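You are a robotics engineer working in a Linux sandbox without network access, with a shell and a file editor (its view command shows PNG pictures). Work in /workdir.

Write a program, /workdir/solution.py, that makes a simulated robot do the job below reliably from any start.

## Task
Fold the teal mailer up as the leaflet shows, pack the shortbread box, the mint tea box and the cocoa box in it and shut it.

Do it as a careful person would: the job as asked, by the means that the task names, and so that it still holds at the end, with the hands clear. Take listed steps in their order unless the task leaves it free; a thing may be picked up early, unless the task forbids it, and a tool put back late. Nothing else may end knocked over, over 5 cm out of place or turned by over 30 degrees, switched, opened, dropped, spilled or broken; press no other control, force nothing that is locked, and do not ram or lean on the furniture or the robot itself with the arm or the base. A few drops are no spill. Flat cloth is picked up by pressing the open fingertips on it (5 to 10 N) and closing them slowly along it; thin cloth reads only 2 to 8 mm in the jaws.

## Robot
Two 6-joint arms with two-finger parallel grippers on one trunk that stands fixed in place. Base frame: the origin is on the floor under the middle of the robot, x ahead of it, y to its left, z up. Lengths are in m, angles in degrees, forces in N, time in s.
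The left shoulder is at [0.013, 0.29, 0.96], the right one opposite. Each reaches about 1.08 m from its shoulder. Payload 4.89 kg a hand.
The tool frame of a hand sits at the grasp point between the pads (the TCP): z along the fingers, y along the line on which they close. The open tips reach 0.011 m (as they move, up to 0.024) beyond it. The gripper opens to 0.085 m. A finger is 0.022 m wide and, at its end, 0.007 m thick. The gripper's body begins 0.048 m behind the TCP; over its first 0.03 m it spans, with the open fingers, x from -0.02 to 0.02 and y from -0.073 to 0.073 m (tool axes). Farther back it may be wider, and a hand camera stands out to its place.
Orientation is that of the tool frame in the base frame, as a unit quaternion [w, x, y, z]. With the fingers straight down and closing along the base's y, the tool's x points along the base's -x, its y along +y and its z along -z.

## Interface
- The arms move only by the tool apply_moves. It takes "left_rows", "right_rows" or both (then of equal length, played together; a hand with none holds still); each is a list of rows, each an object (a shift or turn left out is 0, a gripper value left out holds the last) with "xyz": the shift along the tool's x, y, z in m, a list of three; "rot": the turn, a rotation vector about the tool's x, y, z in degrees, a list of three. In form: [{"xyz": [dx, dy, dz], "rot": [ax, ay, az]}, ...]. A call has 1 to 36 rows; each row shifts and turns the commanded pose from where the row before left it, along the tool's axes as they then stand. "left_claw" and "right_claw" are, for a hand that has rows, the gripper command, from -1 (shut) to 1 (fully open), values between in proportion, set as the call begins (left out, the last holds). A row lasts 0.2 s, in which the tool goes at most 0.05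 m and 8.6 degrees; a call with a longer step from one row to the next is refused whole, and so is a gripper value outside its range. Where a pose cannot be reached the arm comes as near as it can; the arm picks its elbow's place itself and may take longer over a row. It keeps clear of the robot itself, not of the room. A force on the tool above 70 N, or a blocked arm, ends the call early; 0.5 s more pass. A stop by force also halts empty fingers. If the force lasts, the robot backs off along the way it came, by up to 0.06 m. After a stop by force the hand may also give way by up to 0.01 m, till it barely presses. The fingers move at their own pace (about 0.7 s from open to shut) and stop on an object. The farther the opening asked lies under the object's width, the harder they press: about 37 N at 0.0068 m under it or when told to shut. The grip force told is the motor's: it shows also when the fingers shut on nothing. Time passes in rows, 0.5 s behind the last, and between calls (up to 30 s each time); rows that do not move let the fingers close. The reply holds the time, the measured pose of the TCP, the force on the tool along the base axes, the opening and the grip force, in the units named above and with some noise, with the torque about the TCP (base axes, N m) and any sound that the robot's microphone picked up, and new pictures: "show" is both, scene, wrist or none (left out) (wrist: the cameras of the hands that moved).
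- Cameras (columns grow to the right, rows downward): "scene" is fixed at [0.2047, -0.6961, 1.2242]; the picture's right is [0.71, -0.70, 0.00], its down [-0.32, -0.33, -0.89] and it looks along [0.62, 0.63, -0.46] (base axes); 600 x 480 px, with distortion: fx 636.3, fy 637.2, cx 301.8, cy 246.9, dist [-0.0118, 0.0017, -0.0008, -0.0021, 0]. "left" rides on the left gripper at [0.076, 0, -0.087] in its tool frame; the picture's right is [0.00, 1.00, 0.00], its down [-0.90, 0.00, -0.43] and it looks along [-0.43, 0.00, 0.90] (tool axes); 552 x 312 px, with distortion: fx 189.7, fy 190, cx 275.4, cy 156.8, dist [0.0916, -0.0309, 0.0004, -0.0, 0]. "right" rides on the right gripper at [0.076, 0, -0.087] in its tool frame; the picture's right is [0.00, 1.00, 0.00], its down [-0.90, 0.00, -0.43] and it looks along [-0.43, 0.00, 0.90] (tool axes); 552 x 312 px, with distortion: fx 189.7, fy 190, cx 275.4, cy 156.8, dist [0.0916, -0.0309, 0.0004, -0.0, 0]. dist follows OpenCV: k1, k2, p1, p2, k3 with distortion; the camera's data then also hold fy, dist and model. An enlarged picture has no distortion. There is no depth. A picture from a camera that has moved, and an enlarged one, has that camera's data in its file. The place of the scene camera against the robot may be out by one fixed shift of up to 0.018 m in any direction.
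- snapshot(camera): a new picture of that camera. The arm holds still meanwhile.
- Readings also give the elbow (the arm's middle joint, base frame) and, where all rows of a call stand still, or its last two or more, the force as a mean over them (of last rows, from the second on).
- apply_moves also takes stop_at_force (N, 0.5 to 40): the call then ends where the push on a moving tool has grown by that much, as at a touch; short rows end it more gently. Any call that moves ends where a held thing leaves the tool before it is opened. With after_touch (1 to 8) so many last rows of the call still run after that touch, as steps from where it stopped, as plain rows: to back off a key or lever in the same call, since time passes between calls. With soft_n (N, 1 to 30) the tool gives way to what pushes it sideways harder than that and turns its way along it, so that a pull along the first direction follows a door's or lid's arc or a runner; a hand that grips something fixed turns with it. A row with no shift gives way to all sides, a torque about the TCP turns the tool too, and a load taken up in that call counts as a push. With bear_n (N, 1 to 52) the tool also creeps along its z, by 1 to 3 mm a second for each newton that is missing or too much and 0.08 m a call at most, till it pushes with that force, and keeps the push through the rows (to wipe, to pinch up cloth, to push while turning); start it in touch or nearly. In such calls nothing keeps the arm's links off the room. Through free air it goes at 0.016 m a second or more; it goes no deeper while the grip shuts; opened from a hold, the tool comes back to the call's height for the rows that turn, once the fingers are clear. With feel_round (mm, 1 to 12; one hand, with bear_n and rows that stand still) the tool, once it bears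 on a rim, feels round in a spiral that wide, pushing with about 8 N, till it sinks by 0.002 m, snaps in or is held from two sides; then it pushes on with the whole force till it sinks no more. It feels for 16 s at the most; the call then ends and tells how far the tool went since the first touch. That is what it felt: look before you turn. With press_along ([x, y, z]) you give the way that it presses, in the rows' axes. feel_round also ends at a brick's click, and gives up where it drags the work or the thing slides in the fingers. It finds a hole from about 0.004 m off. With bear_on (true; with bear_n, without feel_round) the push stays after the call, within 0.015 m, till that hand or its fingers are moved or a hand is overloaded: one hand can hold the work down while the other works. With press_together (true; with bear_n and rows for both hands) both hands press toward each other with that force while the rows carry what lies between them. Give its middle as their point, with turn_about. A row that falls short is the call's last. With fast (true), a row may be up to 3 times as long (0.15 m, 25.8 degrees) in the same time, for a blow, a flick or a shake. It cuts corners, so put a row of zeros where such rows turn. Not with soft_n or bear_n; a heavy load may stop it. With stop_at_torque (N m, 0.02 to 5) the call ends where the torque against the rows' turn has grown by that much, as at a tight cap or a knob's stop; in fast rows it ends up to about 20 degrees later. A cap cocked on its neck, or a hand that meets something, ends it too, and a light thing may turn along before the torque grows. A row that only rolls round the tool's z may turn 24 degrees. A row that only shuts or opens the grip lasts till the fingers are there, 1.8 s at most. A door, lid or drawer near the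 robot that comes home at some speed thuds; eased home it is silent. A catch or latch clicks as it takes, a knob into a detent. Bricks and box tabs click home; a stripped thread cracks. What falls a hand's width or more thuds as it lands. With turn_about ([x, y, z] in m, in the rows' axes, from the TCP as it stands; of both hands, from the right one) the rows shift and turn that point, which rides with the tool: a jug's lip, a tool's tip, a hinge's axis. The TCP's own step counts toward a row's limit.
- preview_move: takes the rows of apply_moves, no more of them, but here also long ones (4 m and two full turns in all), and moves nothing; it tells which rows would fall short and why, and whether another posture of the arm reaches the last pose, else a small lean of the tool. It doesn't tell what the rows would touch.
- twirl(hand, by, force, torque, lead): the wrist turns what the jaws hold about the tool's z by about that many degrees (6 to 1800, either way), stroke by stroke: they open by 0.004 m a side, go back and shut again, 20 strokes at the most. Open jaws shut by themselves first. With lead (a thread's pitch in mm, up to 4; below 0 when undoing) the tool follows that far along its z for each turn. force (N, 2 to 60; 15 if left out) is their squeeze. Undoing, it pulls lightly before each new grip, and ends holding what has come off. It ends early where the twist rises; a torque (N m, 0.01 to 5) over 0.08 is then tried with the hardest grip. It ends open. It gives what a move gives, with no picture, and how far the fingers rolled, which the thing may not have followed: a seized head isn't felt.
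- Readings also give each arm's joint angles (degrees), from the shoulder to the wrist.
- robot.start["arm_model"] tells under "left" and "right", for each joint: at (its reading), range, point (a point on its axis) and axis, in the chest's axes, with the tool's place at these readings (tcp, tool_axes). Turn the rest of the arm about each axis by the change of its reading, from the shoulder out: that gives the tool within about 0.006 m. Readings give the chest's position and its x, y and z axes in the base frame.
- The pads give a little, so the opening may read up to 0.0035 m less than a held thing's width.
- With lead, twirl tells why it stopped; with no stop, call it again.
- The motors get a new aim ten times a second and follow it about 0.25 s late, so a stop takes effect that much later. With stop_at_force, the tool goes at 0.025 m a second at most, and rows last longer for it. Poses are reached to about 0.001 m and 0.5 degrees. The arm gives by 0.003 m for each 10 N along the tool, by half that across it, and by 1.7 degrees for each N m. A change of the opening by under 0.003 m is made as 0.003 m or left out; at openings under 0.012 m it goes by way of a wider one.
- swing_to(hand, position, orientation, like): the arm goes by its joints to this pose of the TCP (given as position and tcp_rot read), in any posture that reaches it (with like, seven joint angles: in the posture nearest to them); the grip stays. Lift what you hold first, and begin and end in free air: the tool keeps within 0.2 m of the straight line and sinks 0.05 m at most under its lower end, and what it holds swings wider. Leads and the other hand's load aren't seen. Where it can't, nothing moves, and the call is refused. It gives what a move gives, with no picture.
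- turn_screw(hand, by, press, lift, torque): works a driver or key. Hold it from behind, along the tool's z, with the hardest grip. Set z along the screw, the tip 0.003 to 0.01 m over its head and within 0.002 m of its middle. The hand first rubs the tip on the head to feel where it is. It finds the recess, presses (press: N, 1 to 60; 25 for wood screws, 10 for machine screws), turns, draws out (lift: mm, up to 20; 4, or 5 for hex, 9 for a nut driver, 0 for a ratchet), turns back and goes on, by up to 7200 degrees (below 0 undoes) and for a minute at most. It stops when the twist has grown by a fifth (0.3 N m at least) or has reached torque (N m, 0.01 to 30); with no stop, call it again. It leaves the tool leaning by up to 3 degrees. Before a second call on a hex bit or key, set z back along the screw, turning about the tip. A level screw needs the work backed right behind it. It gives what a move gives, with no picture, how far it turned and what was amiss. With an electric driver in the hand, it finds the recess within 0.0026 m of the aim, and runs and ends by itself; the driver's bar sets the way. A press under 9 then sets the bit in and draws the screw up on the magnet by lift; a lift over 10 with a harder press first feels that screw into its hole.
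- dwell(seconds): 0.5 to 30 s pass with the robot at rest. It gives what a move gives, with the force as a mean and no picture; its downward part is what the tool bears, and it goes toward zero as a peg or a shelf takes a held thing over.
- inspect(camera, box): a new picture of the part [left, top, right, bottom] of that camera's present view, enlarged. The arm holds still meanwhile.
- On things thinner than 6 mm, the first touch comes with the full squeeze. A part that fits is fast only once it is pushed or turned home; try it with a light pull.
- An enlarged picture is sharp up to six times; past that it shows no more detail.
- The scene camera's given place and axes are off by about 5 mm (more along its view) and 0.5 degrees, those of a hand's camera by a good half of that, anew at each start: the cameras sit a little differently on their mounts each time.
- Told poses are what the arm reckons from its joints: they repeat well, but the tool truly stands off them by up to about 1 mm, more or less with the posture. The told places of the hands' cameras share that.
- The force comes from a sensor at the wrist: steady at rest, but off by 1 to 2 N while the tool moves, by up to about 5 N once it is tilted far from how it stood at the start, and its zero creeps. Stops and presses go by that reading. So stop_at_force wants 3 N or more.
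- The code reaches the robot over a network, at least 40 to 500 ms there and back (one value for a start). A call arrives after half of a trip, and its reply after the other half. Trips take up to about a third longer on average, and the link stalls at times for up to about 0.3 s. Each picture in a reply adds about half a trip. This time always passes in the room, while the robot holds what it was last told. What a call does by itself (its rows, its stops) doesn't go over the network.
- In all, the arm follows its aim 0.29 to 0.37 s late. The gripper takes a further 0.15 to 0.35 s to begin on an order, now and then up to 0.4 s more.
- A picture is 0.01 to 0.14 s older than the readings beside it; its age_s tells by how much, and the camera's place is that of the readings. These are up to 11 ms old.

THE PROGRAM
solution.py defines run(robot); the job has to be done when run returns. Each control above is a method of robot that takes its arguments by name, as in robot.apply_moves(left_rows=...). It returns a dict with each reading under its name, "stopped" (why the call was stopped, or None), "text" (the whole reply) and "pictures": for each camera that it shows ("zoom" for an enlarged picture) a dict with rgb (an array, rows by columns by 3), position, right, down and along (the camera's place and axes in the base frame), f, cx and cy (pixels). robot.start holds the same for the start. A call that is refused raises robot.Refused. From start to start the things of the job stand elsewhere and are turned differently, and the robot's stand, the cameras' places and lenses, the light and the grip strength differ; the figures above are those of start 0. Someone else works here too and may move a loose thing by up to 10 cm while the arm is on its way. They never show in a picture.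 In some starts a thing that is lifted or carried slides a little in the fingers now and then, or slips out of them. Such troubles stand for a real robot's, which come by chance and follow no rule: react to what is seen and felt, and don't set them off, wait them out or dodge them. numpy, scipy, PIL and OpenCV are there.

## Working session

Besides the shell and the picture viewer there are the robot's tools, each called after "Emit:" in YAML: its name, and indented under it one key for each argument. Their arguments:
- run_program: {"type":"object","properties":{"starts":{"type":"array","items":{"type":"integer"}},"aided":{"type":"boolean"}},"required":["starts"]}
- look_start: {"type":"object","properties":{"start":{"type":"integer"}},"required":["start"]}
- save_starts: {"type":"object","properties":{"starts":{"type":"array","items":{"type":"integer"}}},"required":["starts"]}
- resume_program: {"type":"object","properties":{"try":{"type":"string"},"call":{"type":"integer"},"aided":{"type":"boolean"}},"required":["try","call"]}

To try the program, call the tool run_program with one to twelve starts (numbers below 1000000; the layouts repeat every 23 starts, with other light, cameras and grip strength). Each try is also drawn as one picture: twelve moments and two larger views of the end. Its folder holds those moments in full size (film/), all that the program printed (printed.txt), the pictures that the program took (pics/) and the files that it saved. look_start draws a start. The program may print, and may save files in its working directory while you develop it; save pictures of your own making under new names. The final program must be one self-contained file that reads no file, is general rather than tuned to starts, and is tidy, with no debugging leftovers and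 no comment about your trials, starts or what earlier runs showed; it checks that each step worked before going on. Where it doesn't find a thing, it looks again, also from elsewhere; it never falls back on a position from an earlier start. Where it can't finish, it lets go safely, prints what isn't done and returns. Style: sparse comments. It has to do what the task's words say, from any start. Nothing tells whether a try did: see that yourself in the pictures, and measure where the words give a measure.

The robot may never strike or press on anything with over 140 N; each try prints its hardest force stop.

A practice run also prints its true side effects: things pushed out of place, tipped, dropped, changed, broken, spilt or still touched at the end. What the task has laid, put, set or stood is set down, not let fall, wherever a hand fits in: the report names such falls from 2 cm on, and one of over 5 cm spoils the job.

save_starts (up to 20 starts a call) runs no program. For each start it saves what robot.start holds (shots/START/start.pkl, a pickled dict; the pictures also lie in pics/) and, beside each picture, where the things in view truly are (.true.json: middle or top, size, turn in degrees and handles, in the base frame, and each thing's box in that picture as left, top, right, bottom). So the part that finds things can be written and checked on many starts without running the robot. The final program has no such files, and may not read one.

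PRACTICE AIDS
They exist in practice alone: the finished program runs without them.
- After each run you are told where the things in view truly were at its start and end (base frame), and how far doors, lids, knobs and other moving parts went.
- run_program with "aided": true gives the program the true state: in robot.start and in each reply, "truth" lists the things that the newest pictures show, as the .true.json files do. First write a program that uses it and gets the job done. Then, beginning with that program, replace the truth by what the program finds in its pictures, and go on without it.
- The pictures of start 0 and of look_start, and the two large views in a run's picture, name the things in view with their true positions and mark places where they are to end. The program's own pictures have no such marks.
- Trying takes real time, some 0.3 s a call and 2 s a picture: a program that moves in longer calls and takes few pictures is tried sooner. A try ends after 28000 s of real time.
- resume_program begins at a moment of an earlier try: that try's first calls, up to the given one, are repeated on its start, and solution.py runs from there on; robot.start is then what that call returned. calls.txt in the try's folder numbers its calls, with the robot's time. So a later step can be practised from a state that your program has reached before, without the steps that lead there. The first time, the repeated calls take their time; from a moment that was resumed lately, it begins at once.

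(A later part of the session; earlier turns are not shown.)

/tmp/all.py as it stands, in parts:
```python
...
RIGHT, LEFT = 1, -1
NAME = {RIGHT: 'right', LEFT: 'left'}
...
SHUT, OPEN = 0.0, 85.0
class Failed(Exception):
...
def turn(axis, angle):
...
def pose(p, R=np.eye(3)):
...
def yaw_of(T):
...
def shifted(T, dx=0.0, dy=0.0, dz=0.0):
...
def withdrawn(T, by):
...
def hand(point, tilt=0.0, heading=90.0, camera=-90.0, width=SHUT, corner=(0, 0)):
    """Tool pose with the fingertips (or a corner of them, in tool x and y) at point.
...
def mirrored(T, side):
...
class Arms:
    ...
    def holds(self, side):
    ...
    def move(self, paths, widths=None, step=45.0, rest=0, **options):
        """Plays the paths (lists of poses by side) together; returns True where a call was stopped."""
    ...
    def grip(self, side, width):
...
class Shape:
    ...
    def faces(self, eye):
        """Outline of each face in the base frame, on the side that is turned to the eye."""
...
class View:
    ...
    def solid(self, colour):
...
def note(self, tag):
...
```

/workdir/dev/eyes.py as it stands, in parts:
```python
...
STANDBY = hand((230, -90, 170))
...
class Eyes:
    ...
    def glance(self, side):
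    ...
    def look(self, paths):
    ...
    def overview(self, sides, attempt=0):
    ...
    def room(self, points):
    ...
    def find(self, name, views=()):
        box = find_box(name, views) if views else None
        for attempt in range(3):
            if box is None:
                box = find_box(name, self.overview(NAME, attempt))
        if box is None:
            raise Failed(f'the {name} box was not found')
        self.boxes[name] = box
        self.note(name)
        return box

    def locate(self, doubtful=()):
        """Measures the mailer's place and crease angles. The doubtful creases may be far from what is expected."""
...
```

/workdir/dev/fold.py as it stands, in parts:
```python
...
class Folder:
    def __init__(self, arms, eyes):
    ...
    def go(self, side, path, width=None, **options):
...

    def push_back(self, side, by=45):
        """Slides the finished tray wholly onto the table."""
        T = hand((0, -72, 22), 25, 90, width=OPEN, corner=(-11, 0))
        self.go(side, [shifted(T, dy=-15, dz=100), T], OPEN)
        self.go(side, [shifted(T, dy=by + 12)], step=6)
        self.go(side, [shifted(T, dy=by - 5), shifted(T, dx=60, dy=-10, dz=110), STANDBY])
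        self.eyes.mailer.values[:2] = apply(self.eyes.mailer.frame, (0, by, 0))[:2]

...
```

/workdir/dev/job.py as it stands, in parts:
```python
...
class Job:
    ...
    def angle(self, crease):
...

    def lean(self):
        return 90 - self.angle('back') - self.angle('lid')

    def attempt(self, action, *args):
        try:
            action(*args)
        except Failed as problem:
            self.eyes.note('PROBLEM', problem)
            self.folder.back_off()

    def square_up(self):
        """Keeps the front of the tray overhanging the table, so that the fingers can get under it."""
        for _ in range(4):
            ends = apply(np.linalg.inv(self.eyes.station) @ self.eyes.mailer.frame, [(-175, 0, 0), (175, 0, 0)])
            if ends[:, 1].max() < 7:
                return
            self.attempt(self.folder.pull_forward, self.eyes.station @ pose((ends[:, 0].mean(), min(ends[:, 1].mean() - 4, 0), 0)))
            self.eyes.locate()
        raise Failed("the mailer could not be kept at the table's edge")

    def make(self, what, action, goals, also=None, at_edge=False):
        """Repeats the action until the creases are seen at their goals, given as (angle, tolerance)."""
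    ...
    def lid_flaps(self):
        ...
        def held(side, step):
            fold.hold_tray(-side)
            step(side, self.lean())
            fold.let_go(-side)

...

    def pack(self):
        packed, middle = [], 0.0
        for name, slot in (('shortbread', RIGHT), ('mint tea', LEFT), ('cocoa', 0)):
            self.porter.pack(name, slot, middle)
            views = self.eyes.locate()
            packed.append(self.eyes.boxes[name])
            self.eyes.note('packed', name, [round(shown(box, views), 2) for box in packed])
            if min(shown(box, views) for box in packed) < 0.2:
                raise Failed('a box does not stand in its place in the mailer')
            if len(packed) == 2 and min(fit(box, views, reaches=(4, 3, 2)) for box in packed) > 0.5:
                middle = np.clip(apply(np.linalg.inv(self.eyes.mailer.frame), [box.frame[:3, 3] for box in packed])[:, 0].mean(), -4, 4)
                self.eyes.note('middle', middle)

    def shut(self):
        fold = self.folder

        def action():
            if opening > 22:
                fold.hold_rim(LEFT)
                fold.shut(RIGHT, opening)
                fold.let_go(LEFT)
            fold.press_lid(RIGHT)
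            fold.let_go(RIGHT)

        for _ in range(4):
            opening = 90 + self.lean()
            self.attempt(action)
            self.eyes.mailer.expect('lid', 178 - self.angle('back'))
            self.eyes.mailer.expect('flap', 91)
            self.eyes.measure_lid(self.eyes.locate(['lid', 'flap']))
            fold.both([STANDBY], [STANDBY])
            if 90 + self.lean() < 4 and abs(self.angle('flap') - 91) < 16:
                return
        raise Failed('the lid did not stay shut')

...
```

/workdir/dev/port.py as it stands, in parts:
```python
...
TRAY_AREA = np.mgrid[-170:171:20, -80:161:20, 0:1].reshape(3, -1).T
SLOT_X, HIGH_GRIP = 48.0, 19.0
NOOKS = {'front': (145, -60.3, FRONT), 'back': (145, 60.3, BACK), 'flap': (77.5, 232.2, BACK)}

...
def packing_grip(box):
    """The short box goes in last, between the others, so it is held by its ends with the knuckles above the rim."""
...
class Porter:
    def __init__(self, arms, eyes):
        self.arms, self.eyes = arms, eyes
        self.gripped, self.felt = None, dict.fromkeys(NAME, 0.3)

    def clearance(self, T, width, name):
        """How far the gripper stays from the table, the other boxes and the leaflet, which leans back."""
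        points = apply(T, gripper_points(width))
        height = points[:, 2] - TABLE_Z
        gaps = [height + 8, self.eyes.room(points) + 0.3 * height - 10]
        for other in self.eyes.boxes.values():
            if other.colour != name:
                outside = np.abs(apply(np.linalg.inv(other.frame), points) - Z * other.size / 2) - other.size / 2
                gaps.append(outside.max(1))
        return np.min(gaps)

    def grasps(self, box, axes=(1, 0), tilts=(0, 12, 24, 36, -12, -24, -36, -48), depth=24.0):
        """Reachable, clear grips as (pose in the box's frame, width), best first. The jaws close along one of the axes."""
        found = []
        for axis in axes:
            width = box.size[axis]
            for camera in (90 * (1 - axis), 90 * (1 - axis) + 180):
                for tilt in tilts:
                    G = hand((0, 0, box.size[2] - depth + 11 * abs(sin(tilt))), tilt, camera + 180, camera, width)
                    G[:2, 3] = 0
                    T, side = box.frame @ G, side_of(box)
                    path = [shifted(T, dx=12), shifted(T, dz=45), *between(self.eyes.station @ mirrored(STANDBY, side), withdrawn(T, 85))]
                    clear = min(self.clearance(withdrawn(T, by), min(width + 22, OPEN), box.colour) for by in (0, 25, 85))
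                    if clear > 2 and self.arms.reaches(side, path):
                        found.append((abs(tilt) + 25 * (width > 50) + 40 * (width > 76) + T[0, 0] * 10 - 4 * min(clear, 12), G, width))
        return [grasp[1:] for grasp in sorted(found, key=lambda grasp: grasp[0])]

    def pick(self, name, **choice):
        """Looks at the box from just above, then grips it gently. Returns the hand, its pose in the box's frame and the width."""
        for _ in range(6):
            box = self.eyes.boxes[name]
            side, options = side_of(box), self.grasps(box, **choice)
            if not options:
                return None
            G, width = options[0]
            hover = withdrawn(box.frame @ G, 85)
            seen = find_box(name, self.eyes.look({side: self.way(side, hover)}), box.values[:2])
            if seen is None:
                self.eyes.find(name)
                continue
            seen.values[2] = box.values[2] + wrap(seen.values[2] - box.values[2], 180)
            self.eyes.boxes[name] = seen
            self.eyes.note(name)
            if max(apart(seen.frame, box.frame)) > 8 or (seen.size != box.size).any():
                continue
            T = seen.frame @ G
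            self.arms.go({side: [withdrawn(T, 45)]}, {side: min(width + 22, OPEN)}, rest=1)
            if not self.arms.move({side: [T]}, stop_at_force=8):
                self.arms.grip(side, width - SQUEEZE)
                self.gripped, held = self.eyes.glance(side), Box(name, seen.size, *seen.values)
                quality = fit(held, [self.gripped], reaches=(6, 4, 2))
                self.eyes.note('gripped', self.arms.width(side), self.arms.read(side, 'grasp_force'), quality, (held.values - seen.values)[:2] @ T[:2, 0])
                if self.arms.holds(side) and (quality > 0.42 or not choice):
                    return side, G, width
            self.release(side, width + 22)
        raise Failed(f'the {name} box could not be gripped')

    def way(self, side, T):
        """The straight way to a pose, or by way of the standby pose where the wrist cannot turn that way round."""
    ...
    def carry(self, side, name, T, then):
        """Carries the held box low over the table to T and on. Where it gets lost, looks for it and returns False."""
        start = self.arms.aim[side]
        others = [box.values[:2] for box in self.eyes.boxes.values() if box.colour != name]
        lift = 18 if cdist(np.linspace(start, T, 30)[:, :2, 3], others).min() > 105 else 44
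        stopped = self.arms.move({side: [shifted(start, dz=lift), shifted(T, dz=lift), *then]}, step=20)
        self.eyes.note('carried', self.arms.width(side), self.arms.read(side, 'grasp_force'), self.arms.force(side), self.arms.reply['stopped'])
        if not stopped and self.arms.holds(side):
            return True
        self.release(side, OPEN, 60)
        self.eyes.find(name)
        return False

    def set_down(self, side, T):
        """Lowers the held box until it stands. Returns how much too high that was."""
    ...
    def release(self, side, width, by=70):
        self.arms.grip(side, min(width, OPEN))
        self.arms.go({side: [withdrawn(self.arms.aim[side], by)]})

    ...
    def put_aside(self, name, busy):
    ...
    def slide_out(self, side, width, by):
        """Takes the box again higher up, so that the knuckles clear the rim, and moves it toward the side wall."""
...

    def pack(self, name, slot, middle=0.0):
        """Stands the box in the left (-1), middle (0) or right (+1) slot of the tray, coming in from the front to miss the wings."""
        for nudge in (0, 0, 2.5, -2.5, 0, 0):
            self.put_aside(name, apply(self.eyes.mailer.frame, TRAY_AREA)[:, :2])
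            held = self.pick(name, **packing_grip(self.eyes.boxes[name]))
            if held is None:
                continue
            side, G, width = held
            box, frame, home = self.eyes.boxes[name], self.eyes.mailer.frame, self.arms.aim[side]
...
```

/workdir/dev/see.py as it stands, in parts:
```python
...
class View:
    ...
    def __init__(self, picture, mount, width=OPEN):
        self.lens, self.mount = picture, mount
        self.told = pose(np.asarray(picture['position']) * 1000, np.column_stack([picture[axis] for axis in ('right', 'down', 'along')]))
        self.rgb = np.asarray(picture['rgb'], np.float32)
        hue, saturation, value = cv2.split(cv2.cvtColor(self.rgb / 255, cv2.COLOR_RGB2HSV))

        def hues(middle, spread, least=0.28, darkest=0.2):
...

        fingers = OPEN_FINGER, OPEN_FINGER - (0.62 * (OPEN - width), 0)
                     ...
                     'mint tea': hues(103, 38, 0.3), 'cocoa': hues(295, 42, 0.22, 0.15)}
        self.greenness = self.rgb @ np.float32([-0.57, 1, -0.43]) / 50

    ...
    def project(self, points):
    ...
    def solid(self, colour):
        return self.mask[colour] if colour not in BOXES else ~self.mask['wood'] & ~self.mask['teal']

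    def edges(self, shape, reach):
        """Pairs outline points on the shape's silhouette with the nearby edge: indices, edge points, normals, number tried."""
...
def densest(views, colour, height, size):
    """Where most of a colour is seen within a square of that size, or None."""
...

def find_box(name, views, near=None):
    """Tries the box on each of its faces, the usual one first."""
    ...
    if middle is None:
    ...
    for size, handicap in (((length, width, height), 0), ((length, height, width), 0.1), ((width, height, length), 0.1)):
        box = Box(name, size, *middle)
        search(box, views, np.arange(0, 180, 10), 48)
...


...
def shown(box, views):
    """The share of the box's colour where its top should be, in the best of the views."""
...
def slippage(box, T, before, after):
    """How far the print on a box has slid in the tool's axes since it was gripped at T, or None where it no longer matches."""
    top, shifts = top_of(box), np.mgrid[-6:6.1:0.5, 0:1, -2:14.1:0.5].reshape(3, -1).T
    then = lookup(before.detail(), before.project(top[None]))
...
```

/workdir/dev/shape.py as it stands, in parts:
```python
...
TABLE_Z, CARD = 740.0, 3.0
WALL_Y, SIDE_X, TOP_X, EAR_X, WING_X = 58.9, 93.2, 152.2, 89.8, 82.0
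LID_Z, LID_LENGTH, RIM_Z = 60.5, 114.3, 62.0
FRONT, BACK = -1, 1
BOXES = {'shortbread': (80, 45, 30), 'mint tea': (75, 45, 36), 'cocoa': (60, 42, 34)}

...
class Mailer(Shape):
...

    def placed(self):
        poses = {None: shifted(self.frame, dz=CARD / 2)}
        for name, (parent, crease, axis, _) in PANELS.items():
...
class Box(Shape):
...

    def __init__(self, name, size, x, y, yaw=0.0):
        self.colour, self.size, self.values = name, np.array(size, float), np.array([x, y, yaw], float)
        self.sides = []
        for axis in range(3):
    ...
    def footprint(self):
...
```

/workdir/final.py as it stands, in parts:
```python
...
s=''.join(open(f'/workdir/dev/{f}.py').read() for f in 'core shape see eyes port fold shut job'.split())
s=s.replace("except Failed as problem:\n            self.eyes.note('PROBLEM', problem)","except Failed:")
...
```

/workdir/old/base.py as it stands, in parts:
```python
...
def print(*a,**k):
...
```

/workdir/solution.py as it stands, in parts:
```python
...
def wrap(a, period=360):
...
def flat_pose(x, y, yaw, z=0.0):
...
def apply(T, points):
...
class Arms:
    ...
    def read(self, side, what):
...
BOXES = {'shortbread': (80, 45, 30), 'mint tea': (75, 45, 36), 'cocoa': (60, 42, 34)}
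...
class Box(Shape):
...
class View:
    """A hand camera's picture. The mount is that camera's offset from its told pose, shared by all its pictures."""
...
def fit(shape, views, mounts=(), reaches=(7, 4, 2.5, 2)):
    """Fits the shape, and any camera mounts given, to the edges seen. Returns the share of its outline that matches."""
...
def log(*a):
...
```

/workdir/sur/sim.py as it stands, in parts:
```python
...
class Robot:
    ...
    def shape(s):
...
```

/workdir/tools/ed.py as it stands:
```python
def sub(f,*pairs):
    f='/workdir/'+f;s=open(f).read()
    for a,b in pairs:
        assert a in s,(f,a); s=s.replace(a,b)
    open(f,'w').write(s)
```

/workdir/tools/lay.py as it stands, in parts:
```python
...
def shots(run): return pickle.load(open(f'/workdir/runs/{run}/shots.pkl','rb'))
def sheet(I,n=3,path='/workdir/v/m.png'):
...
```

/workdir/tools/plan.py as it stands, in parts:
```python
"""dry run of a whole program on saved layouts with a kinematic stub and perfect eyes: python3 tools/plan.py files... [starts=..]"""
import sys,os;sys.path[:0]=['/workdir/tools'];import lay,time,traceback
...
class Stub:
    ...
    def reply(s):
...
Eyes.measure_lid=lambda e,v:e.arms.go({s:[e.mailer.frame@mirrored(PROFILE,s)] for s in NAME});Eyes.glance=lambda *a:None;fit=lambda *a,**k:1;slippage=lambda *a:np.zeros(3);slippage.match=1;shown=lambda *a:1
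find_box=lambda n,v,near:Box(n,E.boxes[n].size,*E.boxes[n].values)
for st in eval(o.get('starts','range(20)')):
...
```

```bash
cd /workdir; cp -r dev old/dev_045; for s in 1 2 3 5 6 7 10 17; do echo "== $s"; grep -E "PROBLEM|MISSED|blocked|packed|stopped|slip .*[1-9]\.|pulled|seated" runs/045_start$s/log.txt | sed 's/np.float32//g; s/the commanded pose.*//' | grep -v "slip  *\[-\?0\.[05], 0.0, -\?0\.[05]\]" | grep -v seated | cut -c1-150; done
```

```text
== 1
 439.9 . pulled      L [-1. -1. -0.] 85 R [0. 0. 0.] 85
 727.2 packed      [48.0, 1.8, 18.0] 0 tilt 0 shortbread [(0.63)]
 769.0 packed      [-48.1, 3.2, 21.0] 0 tilt 0 mint tea [(0.57), (0.64)]
 807.2 packed      [-2.9, -5.1, 20.0] 0 tilt 0 cocoa [(0.59), (0.58), (0.75)]
== 2
 744.3 packed      [48.1, 3.2, 18.0] 0 tilt 0 shortbread [(0.65)]
 765.2 slip        [4.0, 0.0, 14.0] 0.72
 791.9 packed      [-47.9, 8.8, 21.0] 1 tilt 0 mint tea [(0.63), (0.58)]
 835.0 packed      [-0.1, -7.0, 20.0] 0 tilt 0 cocoa [(0.64), (0.61), (0.53)]
== 3
  58.4 slid        [-0.2, -0.1, 0.6] [-0.5, -0.1, 0.0] stopped in row 2 (right hand): the force on the tool changed by as much as was asked; 
 444.5 . pulled      L [-0.  0.  1.] 85 R [0. 0. 0.] 85
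 708.5 packed      [47.9, 3.8, 18.0] 0 tilt 0 shortbread [(0.52)]
 752.0 packed      [-48.0, 2.2, 21.0] 1 tilt 0 mint tea [(0.53), (0.58)]
 790.6 packed      [0.1, -6.0, 20.0] 1 tilt 0 cocoa [(0.61), (0.54), (0.63)]
== 5
 720.2 packed      [48.0, 2.2, 18.0] 0 tilt 0 shortbread [(0.55)]
 763.2 packed      [-47.9, 3.8, 21.0] 0 tilt 0 mint tea [(0.59), (0.63)]
 802.4 packed      [-1.1, -7.0, 20.0] 0 tilt 0 cocoa [(0.58), (0.62), (0.56)]
 848.7 . pressed     L [1. 1. 1.] 20 R [ 0. -0.  2.] 0 stopped in row 12 (right hand): the force on the tool changed by as much as was asked; 
== 6
 342.1 . pulled      L [ 0. -3. -0.] 85 R [-0. -0.  0.] 85
 703.6 packed      [49.0, 1.1, 18.0] 0 tilt 0 shortbread [(0.53)]
 718.0 carried     42.0 0.1 [0.0, -0.4, -0.5] stopped in row 15 (left hand): the held thing left the tool; 
 763.5 packed      [-48.0, 1.8, 21.0] 0 tilt 0 mint tea [(0.59), (0.62)]
 798.1 packed      [-0.1, -8.0, 20.0] 0 tilt 0 cocoa [(0.63), (0.55), (0.65)]
== 7
 759.7 packed      [48.0, 1.2, 18.0] 0 tilt 0 shortbread [(0.6)]
 805.8 packed      [-48.9, 3.9, 21.0] 0 tilt 0 mint tea [(0.57), (0.5)]
 843.7 packed      [-2.1, -6.0, 20.0] 0 tilt 0 cocoa [(0.65), (0.55), (0.64)]
== 10
 722.8 packed      [48.1, 5.2, 18.0] 1 tilt 0 shortbread [(0.59)]
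 768.9 packed      [-48.0, 0.8, 21.0] 0 tilt 0 mint tea [(0.54), (0.44)]
 807.1 packed      [-2.1, -7.0, 20.0] 1 tilt 0 cocoa [(0.6), (0.44), (0.65)]
== 17
  80.9 slid        [0.2, -0.7, 0.1] [-0.6, 0.1, 0.6] stopped in row 16 (right hand): the force on the tool changed by as much as was asked; 
  97.8 slid        [0.6, 0.0, 0.4] [-0.2, 0.7, 0.2] stopped in row 13 (right hand): the force on the tool changed by as much as was asked; 
 725.8 packed      [48.1, 4.2, 18.0] 0 tilt 0 shortbread [(0.4)]
 768.3 packed      [-49.0, 2.9, 21.0] 1 tilt 0 mint tea [(0.49), (0.58)]
 802.9 packed      [-0.1, -7.0, 20.0] 1 tilt 0 cocoa [(0.47), (0.59), (0.67)]
```

```bash
cd /workdir && sed -n '/packed .*shortbread/,/packed .*mint/p' runs/045_start6/log.txt | cut -c1-170; sed -n '/packed .*shortbread/,/packed .*mint/p' runs/045_start2/log.txt | cut -c1-170; for s in 1 2 3 5 6 7 10 17; do grep -hE "locate" runs/045_start$s/log.txt | awk '{printf "%s ", $NF}'; echo; done; grep -h -B2 pulled runs/045_start{1,3,6}/log.txt | grep locate | cut -c1-110; grep -h survey runs/045*/log.txt | cut -c1-120
```

```text
 703.6 packed      [49.0, 1.1, 18.0] 0 tilt 0 shortbread [np.float32(0.53)]
 708.5 mint tea    [882.67, 380.1, 73.2] h 36.0 q 1.0 err [-1.3, -0.9, 0.2]
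 714.3 gripped     44.8 4.5 0.83 -0.15
 718.0 carried     42.0 0.1 [0.0, -0.4, -0.5] stopped in row 15 (left hand): the held thing left the tool; the commanded pose is now the measured one
 726.0 mint tea    [760.16, 258.46, 31.19] h 36.0 q 0.99 err [-0.8, 0.5, 0.2]
 728.6 mint tea    [759.48, 258.86, 30.93] h 36.0 q 1.0 err [-1.5, 0.9, -0.1]
 734.4 gripped     44.5 7.1 0.73 0.56
 740.1 carried     44.5 7.2 [0.1, -0.1, -0.7] None
 740.1 slip        [0.0, 0.0, 0.0] 0.97
 747.0 set down    0.4 44.5 6.9
 754.6 slid out    44.8 [-0.2, -0.8, 1.4]
 763.5 locate      [651.6, -39.9, -89.3] err [0.6, 0.1, -0.3] 0.86
 763.5 packed      [-48.0, 1.8, 21.0] 0 tilt 0 mint tea [np.float32(0.59), np.float32(0.62)]
 744.3 packed      [48.1, 3.2, 18.0] 0 tilt 0 shortbread [np.float32(0.65)]
 749.7 mint tea    [880.99, 379.5, 127.9] h 36.0 q 0.99 err [-0.0, 0.5, -0.1]
 757.2 gripped     44.9 4.8 0.77 -1.65
 765.2 carried     44.9 4.8 [-1.4, 0.4, 0.4] None
 765.2 slip        [4.0, 0.0, 14.0] 0.72
 773.1 set down    5.8 44.5 4.6
 782.0 slid out    44.5 [-1.3, 0.0, 2.0]
 791.9 locate      [650.0, -42.1, -88.8] err [1.0, -0.1, 0.2] 0.92
 791.9 packed      [-47.9, 8.8, 21.0] 1 tilt 0 mint tea [np.float32(0.63), np.float32(0.58)]
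0.98 0.97 0.98 0.96 0.97 0.98 0.96 0.97 0.96 0.97 0.98 0.97 0.96 0.96 0.96 0.96 0.95 0.95 0.96 0.96 0.82 
0.98 0.98 0.96 0.94 0.94 0.97 0.95 0.95 0.94 0.95 0.95 0.95 0.92 0.91 0.9 0.9 0.92 0.91 0.94 0.82 
0.98 0.98 0.98 0.97 0.95 0.95 0.98 0.95 0.94 0.95 0.95 0.95 0.94 0.96 0.96 0.96 0.93 0.92 0.92 0.95 0.96 0.86 
0.98 0.98 0.97 0.95 0.96 0.97 0.94 0.95 0.94 0.95 0.94 0.94 0.93 0.93 0.91 0.92 0.92 0.91 0.94 0.63 0.94 0.83 
0.98 0.98 0.97 0.96 0.94 0.93 0.95 0.95 0.95 0.94 0.96 0.95 0.96 0.89 0.9 0.91 0.87 0.86 0.86 0.95 0.82 
0.98 0.98 0.96 0.96 0.94 0.98 0.96 0.97 0.96 0.95 0.96 0.96 0.93 0.94 0.9 0.92 0.92 0.91 0.96 0.84 
0.98 0.98 0.97 0.96 0.97 0.98 0.98 0.96 0.97 0.97 0.96 0.95 0.94 0.94 0.91 0.92 0.91 0.92 0.95 0.83 
0.98 0.97 0.98 0.98 0.97 0.95 0.93 0.98 0.96 0.96 0.97 0.95 0.93 0.92 0.9 0.92 0.9 0.88 0.87 0.88 0.9 0.8 
 433.0 locate      [607.1, -45.0, -88.0] err [1.1, 0.0, 0.0] l=-6/-6 lbe=90/90 lfe=90/90 fw=91/91 lwt=95/94 li
 437.0 locate      [657.3, -39.0, -89.2] err [0.3, -1.0, -0.2] rwt=63 0.95
 335.6 locate      [602.6, -42.7, -87.2] err [-0.4, 0.3, -0.2] lwt=63/62 0.95
   9.1 survey      [756.1, -147.6, -29.5] err [1.1, 0.4, -0.5] 0.98 [0.0, 569.98]
   9.9 survey      [748.5, -33.9, -104.1] err [-0.5, 0.1, -0.1] 0.99 [-0.01, 567.78]
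   9.0 survey      [799.9, -3.6, 146.4] err [-0.1, 0.4, 0.4] 0.98 [0.0, 569.06]
  11.4 survey      [762.3, -118.7, -62.8] err [-0.7, 0.3, 0.2] 0.98 [0.0, 566.62]
   9.4 survey      [763.7, -88.5, -94.6] err [0.7, -0.5, 0.4] 0.99 [-0.0, 618.3]
   9.6 survey      [777.4, -161.2, -1.7] err [0.4, -0.2, 0.3] 0.98 [-0.0, 569.58]
   8.9 survey      [727.9, -143.1, -70.8] err [-0.1, -0.1, 0.2] 0.99 [-0.0, 569.88]
  10.6 survey      [699.1, -30.7, -81.4] err [-0.9, 1.3, -0.4] 0.99 [0.0, 569.48]
```

View /workdir/runs/045_start6/film.png

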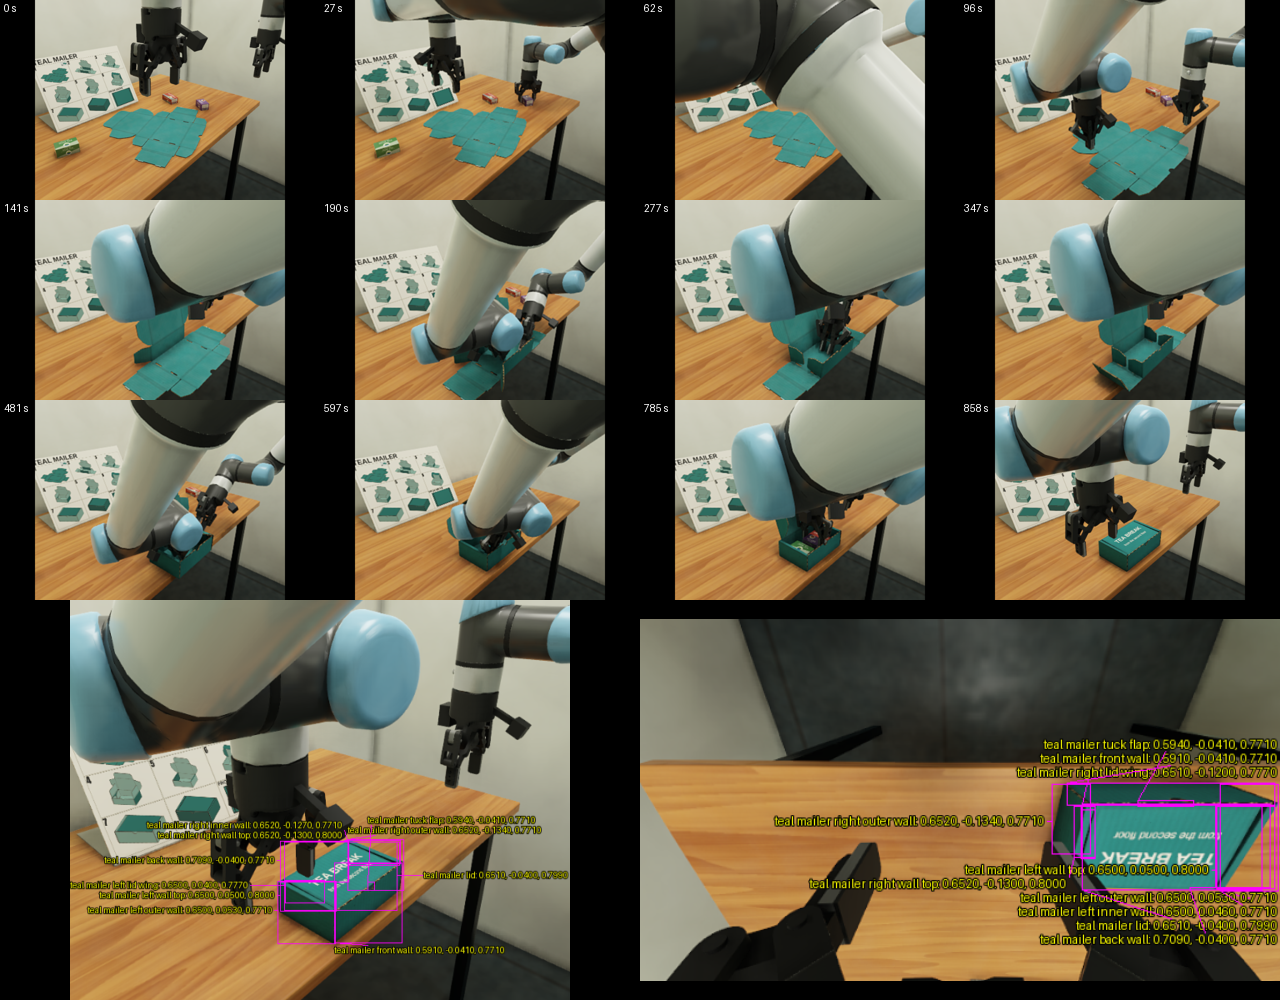

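```bash
cd /workdir && python3 final.py && cp solution.py old/solution_045.py && cat > /tmp/f.py <<'EOF'
import sys;sys.path[:0]=['/workdir/tools'];import lay,re
exec(''.join(open(f'/workdir/dev/{f}.py').read() for f in 'core shape see eyes port'.split()))
np.set_printoptions(precision=1,suppress=True,linewidth=200)
for r in (1,2,3,5,6,7,10,17):
    S=lay.shots(f'045_start{r}');L=[l for l in open(f'/workdir/runs/045_start{r}/log.txt') if ' packed ' in l];out=[]
    t=float(L[-1].split()[0]);ss=[s for s in S if abs(s['t']-t)<.06];V=[View(s['pic'],s['mount']) for s in ss];T=ss[-1]['truth'];m=T['teal mailer'];F=flat_pose(m['centre'][0]*1e3,m['centre'][1]*1e3,m['yaw'],740)
    for n,x,y in(('shortbread',48,1),('mint tea',-48,1),('cocoa',0,-8)):
        b=Box(n,BOXES[n],*apply(F,(x,y,0))[:2],m['yaw']+90);b.level=3;q=fit(b,V,reaches=(4,3,2));tt=T[n+' box']
        e=F[:2,:2].T@(b.values[:2]-np.array(tt['centre'][:2])*1e3);out+=[f"{n[0]} q{q:.2f}",np.r_[e,wrap(b.values[2]-tt['yaw'],180)]]
    print(r,*out)
EOF
python3 /tmp/f.py
```

```text
1337 lines
1 s q0.47 [-3.9  3.  -3. ] m q0.56 [-3.7  3.1 -6.4] c q0.33 [ 3.7  3.2 -0.2]
2 s q0.44 [-7.9  3.7 -4.9] m q0.47 [-3.   1.9 -6.8] c q0.29 [-1.9  2.6  1.2]
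3 s q0.45 [3.  4.3 4.5] m q0.46 [ 1.   1.6 -1.6] c q0.29 [ 3.5  3.1 -2. ]
5 s q0.44 [-0.9  5.3  1. ] m q0.48 [-0.1  2.2 -2.9] c q0.33 [1.2 3.1 3.8]
6 s q0.48 [-0.4  3.6  0.8] m q0.46 [-1.   1.7 -3.2] c q0.36 [ 1.4  1.9 -0.3]
7 s q0.44 [-7.5  3.5 -6.4] m q0.48 [-0.5  0.6 -0.1] c q0.33 [-1.3  1.6  2.1]
10 s q0.44 [ 3.6  3.1 10.9] m q0.47 [-1.3  1.7 -5.9] c q0.30 [-2.2  1.4 -3. ]
17 s q0.44 [-2.2  4.   4.7] m q0.39 [ 1.8  1.7 -0.6] c q0.29 [-3.2  2.1  3.5]
```

```bash
cd /workdir && cat > /tmp/f.py <<'EOF'
import sys;sys.path[:0]=['/workdir/tools'];import lay,re
exec(''.join(open(f'/workdir/dev/{f}.py').read() for f in 'core shape see eyes port'.split()))
np.set_printoptions(precision=1,suppress=True,linewidth=200);I=[]
for r in (1,2,3,5,6,7,10,17):
    S=lay.shots(f'045_start{r}');L=[l for l in open(f'/workdir/runs/045_start{r}/log.txt') if ' slip ' in l];out=[]
    t=float(L[-2].split()[0]);ss=[s for s in S if abs(s['t']-t)<.06];V=[View(s['pic'],s['mount'],s['w']) for s in ss];T=ss[-1]['truth'];m=T['teal mailer'];F=flat_pose(m['centre'][0]*1e3,m['centre'][1]*1e3,m['yaw'],740)
    for n,x,y in(('shortbread',48,1),):
        b=Box(n,BOXES[n],*apply(F,(x,y,0))[:2],m['yaw']+90);b.level=3;q=fit(b,V,reaches=(6,4,3,2));tt=T[n+' box']
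        e=F[:2,:2].T@(b.values[:2]-np.array(tt['centre'][:2])*1e3);out+=[f"{n[0]} q{q:.2f}",np.r_[e,wrap(b.values[2]-tt['yaw'],180)]]
    print(r,*out)
    if r in(2,17): I+=[V[0].rgb.astype(np.uint8),(V[0].rgb*(0.35+0.65*V[0].solid('cocoa')[...,None])+60*V[0].solid('cocoa')[...,None]).clip(0,255).astype(np.uint8)]
lay.sheet(I,2)
EOF
python3 /tmp/f.py
```

```text
1 s q0.00 [ 0.  -0.8  0. ]
2 s q0.00 [-0.1 -2.2  0. ]
3 s q0.00 [ 0.1 -2.8  0. ]
5 s q0.00 [-0.  -1.2  0. ]
6 s q0.00 [-1.  -0.1  0. ]
7 s q0.00 [-0.  -0.2  0. ]
10 s q0.00 [-0.1 -4.2 -1. ]
17 s q0.00 [-0.1 -3.2  0. ]
```

View /workdir/v/m.png

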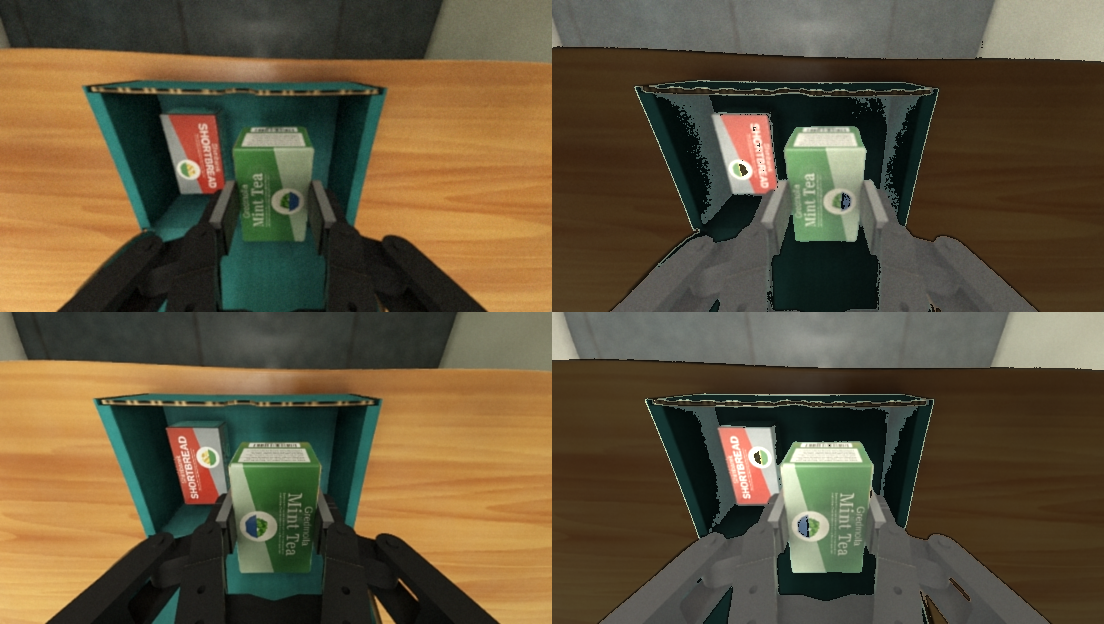

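```bash
cd /workdir && cat > /tmp/e.py <<'EOF'
exec(open('tools/ed.py').read())
sub('dev/see.py',
("""        self.greenness =""", """        self.background = self.mask['wood'] | hues(175, 32, darkest=0) | (value < 0.1)
        self.greenness ="""),
("else ~self.mask['wood'] & ~self.mask['teal']\n\n", "else ~self.background\n\n"))
EOF
python3 /tmp/e.py; cat >> /tmp/f.py <<'EOF'
v=V[0];print(len(V),[ (len(e[0]),e[3]) for e in [v.edges(b,6)]],v.project(b.faces(v.told[:3,3])[0])[::20],v.seen.mean(),ss[0]['w'],ss[0]['mount'])
EOF
python3 /tmp/f.py
```

```text
1 s q0.63 [-1.1  2.   0.3]
2 s q0.70 [ 0.4 -0.1 -0. ]
3 s q0.70 [ 1.4  0.3 -0.1]
5 s q0.67 [ 0.9  0.8 -0.7]
6 s q0.70 [-0.6 -0.2 -0.8]
7 s q0.67 [-0.3  0.6 -0.5]
10 s q0.60 [ 0.6 -0.2 -1.1]
17 s q0.67 [-0.1 -0.3 -0. ]
1 [(20, 20)] [[164.5 116.4]
 [179.6 175.9]
 [220.6 191.7]
 [221.6 145.8]
 [182.7 115. ]] 0.7105687941285768 44.4 [ 1.2  2.3 -0.7 -0.  -0.2 -0.2]
```

```bash
cd /workdir && cat > /tmp/e.py <<'EOF'
exec(open('tools/ed.py').read())
sub('dev/shape.py',
("    def __init__(self, name, size, x, y, yaw=0.0):\n        self.colour, self.size, self.values = name, np.array(size, float), np.array([x, y, yaw], float)\n",
 "    def __init__(self, name, size, x, y, yaw=0.0, level=0.0):\n        self.colour, self.size, self.values, self.level = name, np.array(size, float), np.array([x, y, yaw], float), level\n"),
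("LID_Z, LID_LENGTH, RIM_Z = 60.5, 114.3, 62.0\n", "LID_Z, LID_LENGTH, RIM_Z = 60.5, 114.3, 62.0\nINSIDE, OUTSIDE = np.array([84.8, 57.4]), np.array([94.7, 60.4])\n"),
("""    def placed(self):
        poses = {None""", """    def lean(self):
        return 90 - self.angle('back') - self.angle('lid')

    def local(self, points):
        return apply(np.linalg.inv(self.frame), points)

    def surrounds(self, x, y):
        return ('outer', RIGHT) in self.creases and (np.abs(self.local((x, y, 0))[:2]) < INSIDE).all()

    def clearance(self, points, inside):
        \"\"\"How far points that reach into the folded tray, or down beside it, stay from its walls, wings and open lid.\"\"\"
        if ('outer', RIGHT) not in self.creases:
            return np.inf
        x, y, z = self.local(points).T
        plan, behind = np.abs([x, y]).T, y - WALL_Y - np.maximum(z - LID_Z, 0) * np.tan(np.radians(self.lean()))
        walls = np.maximum((INSIDE - plan).min(1) if inside else (plan - OUTSIDE).max(1), z - RIM_Z)
        lid = np.max([abs(x) - 86, z - 220, behind - 5, np.minimum(-behind - 2, np.maximum(74 - abs(x), 27 - y))], 0)
        return min(walls.min(), lid.min())

    def placed(self):
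        poses = {None"""))
sub('dev/see.py',
("def find_box(name, views, near=None):", "def find_box(name, views, near=None, level=0.0):"),
("box = Box(name, size, *middle)", "box = Box(name, size, *middle, level=level)"),
("np.mgrid[-6:6.1:0.5, 0:1, -2:14.1:0.5]", "np.mgrid[-9:9.1:0.5, 0:1, -2:24.1:0.5]"),
)
sub('dev/eyes.py',
("""        box = find_box(name, views) if views else None
        for attempt in range(3):
            if box is None:
                box = find_box(name, self.overview(NAME, attempt))
        if box is None:
            raise Failed(f'the {name} box was not found')
        self.boxes[name] = box
        self.note(name)
        return box
""", """        for attempt in range(-1 if views else 0, 3):
            views = views if attempt < 0 else self.overview(NAME, attempt)
            near = densest(views, name, 25, 48)
            if near is not None and self.mailer.surrounds(*near):
                box = find_box(name, self.peek(attempt), level=CARD)
            else:
                box = find_box(name, views)
            if box is not None:
                self.boxes[name] = box
                self.note(name)
                return box
        raise Failed(f'the {name} box was not found')

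    def peek(self, attempt=0):
        \"\"\"Looks down into the tray.\"\"\"
        rest = {side: [self.mailer.frame @ mirrored(STANDBY, side)] for side in NAME}
        self.arms.go(rest)
        views = self.look({RIGHT: [self.mailer.frame @ hand(((0, 30, -30)[attempt], -20, 135), width=OPEN)]})
        self.arms.go(rest)
        return views
"""))
sub('dev/port.py',
("SLOT_X, HIGH_GRIP = 48.0, 19.0\n", "SLOTS = {'shortbread': (48.0, 1.0), 'mint tea': (-48.0, 1.0), 'cocoa': (0.0, -8.0)}\nHIGH_GRIP, OVER_RIM = 19.0, RIM_Z + 18\n"),
("self.gripped, self.felt = None, dict.fromkeys(NAME, 0.3)", "self.gripped, self.felt, self.unseen = None, dict.fromkeys(NAME, 0.3), set()"),
("""the other boxes and the leaflet, which leans back.""", """the tray, the other boxes and the leaflet, which leans back."""),
("""        gaps = [height + 8, self.eyes.room(points) + 0.3 * height - 10]
""", """        inside = self.eyes.mailer.surrounds(*T[:2, 3])
        gaps = [height + 8, self.eyes.room(points) + 0.3 * height - 10, np.full(len(points), self.eyes.mailer.clearance(points, inside))]
"""),
("depth=24.0):", "depth=24.0, spare=22.0):"),
("as (pose in the box's frame, width), best first", "as (pose in the box's frame, width, opening), best first"),
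("            width = box.size[axis]\n", "            width, opening = box.size[axis], min(box.size[axis] + spare, OPEN)\n"),
("self.clearance(withdrawn(T, by), min(width + 22, OPEN), box.colour)", "self.clearance(withdrawn(T, by), opening, box.colour)"),
("4 * min(clear, 12), G, width))", "4 * min(clear, 12), G, width, opening))"),
("    def pick(self, name, **choice):", "    def pick(self, name, exact=False, **choice):"),
("Returns the hand, its pose in the box's frame and the width.", "Returns the hand, its pose in the box's frame and the width, or None."),
("            G, width = options[0]\n", "            G, width, opening = options[0]\n"),
("self.way(side, hover)}), box.values[:2])", "self.way(side, hover)}), box.values[:2], box.level)"),
("{side: min(width + 22, OPEN)}, rest=1)", "{side: opening}, rest=1)"),
("Box(name, seen.size, *seen.values)", "Box(name, seen.size, *seen.values, seen.level)"),
("(quality > 0.42 or not choice)", "(quality > 0.42 or not exact)"),
("""            self.release(side, width + 22)
        raise Failed(f'the {name} box could not be gripped')""", """            self.release(side, opening, 85)
        raise Failed(f'the {name} box could not be gripped')"""),
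("""        \"\"\"Carries the held box low over the table to T and on. Where it gets lost, looks for it and returns False.\"\"\"
        start = self.arms.aim[side]
        others = [box.values[:2] for box in self.eyes.boxes.values() if box.colour != name]
        lift = 18 if cdist(np.linspace(start, T, 30)[:, :2, 3], others).min() > 105 else 44
        stopped = self.arms.move({side: [shifted(start, dz=lift), shifted(T, dz=lift), *then]}, step=20)
""", """        \"\"\"Carries the held box low over the table to T and on, first clear of the tray if need be. Returns whether it is still held.\"\"\"
        start, way_out, mailer = self.arms.aim[side], [], self.eyes.mailer
        x, y, _ = mailer.local(start[:3, 3])
        if ('outer', RIGHT) in mailer.creases and abs(x) < 150 and y < 60:
            up = OVER_RIM - self.eyes.boxes[name].level
            way_out = [shifted(start, *mailer.frame[:3, :3] @ step) for step in ((0, 0, up), (0, -58 - y, up), (200 * side - x, -58 - y, up))]
            start = shifted(way_out[-1], dz=-OVER_RIM)
        others = [box.values[:2] for box in self.eyes.boxes.values() if box.colour != name]
        lift = 18 if cdist(np.linspace(start, T, 30)[:, :2, 3], others).min() > 105 else 44
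        stopped = self.arms.move({side: [*way_out, shifted(start, dz=lift), shifted(T, dz=lift), *then]}, step=20)
"""),
("""        self.release(side, OPEN, 60)
        self.eyes.find(name)
        return False
""", """        self.unseen.add(name)
        if self.arms.holds(side):
            self.arms.move({side: [shifted(self.arms.aim[side], dz=-OVER_RIM)]}, step=4, stop_at_force=4)
        self.release(side, self.arms.width(side) + 10)
        return False
"""),
("""            box = self.eyes.boxes[name]
            if cdist(box.footprint(), busy).min() > 20 and self.grasps(box, **packing_grip(box)):
                return
            held = self.pick(name)
""", """            box = self.eyes.find(name) if name in self.unseen else self.eyes.boxes[name]
            self.unseen.discard(name)
            if cdist(box.footprint(), busy).min() > 20 and self.grasps(box, **packing_grip(box)):
                return
            held = self.pick(name) or self.pick(name, depth=box.size[2] - HIGH_GRIP, spare=9)
"""),
("""        self.arms.go({side: [withdrawn(self.arms.aim[side], by)]})""", """        self.arms.go({side: [withdrawn(self.arms.aim[side], by)]})"""),
)
s=open('dev/port.py').read();a=s.index("    def pack(self, name, slot")
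open('dev/port.py','w').write(s[:a]+'''    def pack(self, name, nudge=0.0):
        """One try at standing the box in its slot, coming in from the front to miss the wings."""
        self.put_aside(name, apply(self.eyes.mailer.frame, TRAY_AREA)[:, :2])
        held = self.pick(name, exact=True, **packing_grip(self.eyes.boxes[name]))
        if held is None:
            return
        side, G, width = held
        box, frame, home = self.eyes.boxes[name], self.eyes.mailer.frame, self.arms.aim[side]
        slot, y = SLOTS[name]
        x, front = (23 * np.sign(slot), -32) if slot else (nudge, -58)
        yaw = max((90, -90), key=lambda yaw: (turn(Z, yaw) @ G[:3, 0]) @ (-Y if slot else side * X))

        def at(x, y, z):
            return frame @ flat_pose(x, y, yaw, z) @ G

        door = [at(side * 150, front, OVER_RIM), at(x, front, OVER_RIM), at(x, y - 3, OVER_RIM)]
        if not self.carry(side, name, at(side * 190, -32, 0), door):
            return
        slip = slippage(box, home, self.gripped, self.eyes.glance(side))
        self.eyes.note('slip', slip, slippage.match)
        self.unseen.add(name)
        if slip is not None:
            G = G @ pose(-slip)
            if not self.arms.move({side: [at(x, y - 3, OVER_RIM), at(x, y, 45), at(x, y, CARD + 15)]}, step=4, stop_at_force=5):
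                self.set_down(side, at(x, y, CARD))
                if slot:
                    self.slide_out(side, width, slot - x)
                self.arms.grip(side, width + (3 if slot else 10))
                self.arms.go({side: [shifted(self.arms.aim[side], dz=25), at(x, y, 55), *door[::-1], frame @ mirrored(STANDBY, side)]}, step=20)
                box.values[:], box.level = (*apply(frame, (slot, y, 0))[:2], yaw_of(frame) + 90), CARD
                return
        self.eyes.note('blocked', self.arms.aim[side][2, 3] - at(x, y, CARD)[2, 3], self.arms.reply['stopped'])
        self.arms.move({side: [*door[::-1], at(side * 200, -32, OVER_RIM)]}, step=20)
        if self.arms.holds(side) and not self.arms.move({side: [shifted(home, dz=60), shifted(home, dz=28)]}, step=20):
            self.set_down(side, home)
        self.release(side, width + 22, 85)

    def waiting(self):
        """The first box that is not seen in its slot, or None. Side by side, the boxes are told by their colours alone."""
        views, frame = self.eyes.locate(), self.eyes.mailer.frame
        boxes = {name: Box(name, self.eyes.boxes[name].size, *apply(frame, (*slot, 0))[:2], yaw_of(frame) + 90, CARD) for name, slot in SLOTS.items()}
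        present = [name for name, box in boxes.items() if shown(box, views) > 0.22]
        self.eyes.note('shown', [round(float(shown(box, views)), 2) for box in boxes.values()])
        if len(present) == len(SLOTS):
            return None
        views = present and self.eyes.peek()
        for name, box in boxes.items():
            if name not in present or fit(box, views, reaches=(8, 5, 3, 2)) < 0.4:
                return name
            self.eyes.note('fits', name, fit(box, views, reaches=(2,)), self.eyes.mailer.local(box.frame[:3, 3]), box.values[2] - yaw_of(frame) - 90)
            if abs(self.eyes.mailer.local(box.frame[:3, 3])[0] - SLOTS[name][0]) > 6 or abs(box.values[2] - yaw_of(frame) - 90) > 8:
                return name
            self.eyes.boxes[name] = box
''')
s=open('dev/job.py').read();a=s.index("    def pack(self)");b=s.index("    def shut(self)")
s=s[:a]+'''    def pack(self):
        name = next(iter(SLOTS))
        for nudge in (0, 0, 0, 0, 2.5, -2.5, 0, 2.5, -2.5):
            self.porter.pack(name, nudge)
            placed, name = name, self.porter.waiting()
            self.eyes.note('packed', placed)
            if name is None:
                return
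        raise Failed(f'the {name} box could not be packed')

'''+s[b:]
s=s.replace("""    def lean(self):
        return 90 - self.angle('back') - self.angle('lid')

""","").replace("self.lean()","self.eyes.mailer.lean()")
open('dev/job.py','w').write(s)
sub('dev/fold.py',("def push_back(self, side, by=45)","def push_back(self, side, by=80)"))
sub('tools/plan.py',("find_box=lambda n,v,near:Box(n,E.boxes[n].size,*E.boxes[n].values)","find_box=lambda n,v,near,l:Box(n,E.boxes[n].size,*E.boxes[n].values);shown=lambda b,v:E.boxes[b.colour].level"))
EOF
python3 /tmp/e.py; python3 tools/plan.py core shape see eyes port fold shut job dbg t7 2>&1 | cut -c1-200 | grep -v "^The mailer is"
```

```text
0 c m cage26/25 s m c gap 55 y 501 robot 706 t 1.7
1 m s c cage36/35 s m c gap 55 y 501 robot 724 t 2.0
2 c m cage26/25 s m c gap 55 y 501 robot 712 t 1.7
3 m c cage13/12 s m c gap 55 y 501 robot 709 t 1.7
4 c m cage43/67 cage26/26 s m c gap 55 y 501 robot 729 t 2.1
5 c m s cage46/45 s m c gap 55 y 501 robot 730 t 2.1
6 c m s cage23/22 s m c gap 55 y 501 robot 722 t 1.9
7 m s c cage15/14 s m c gap 55 y 501 robot 719 t 2.0
8 m c cage32/31 s m c gap 55 y 501 robot 708 t 1.7
9 s m c cage49/73 cage26/26 s m c gap 55 y 501 robot 741 t 2.3
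10 c m cage16/15 s m c gap 55 y 501 robot 704 t 1.6
11 s m c cage32/32 s m c gap 55 y 501 robot 723 t 1.9
12 s m c cage44/43 s m c gap 55 y 513 robot 730 t 2.0
13 c s m cage50/74 cage26/26 s m c gap 55 y 529 robot 746 t 2.1
14 s m cage27/26 s m c gap 55 y 501 robot 705 t 1.7
15 c m cage18/17 s m c gap 55 y 501 robot 710 t 1.7
16 m c cage32/57 cage28/27 s m c gap 55 y 501 robot 730 t 1.9
17 c m s cage30/54 cage26/26 s m c gap 55 y 501 robot 743 t 2.1
18 c m s cage23/22 s m c gap 55 y 530 robot 724 t 1.9
19 s m c cage14/13 s m c gap 55 y 501 robot 717 t 1.9
```

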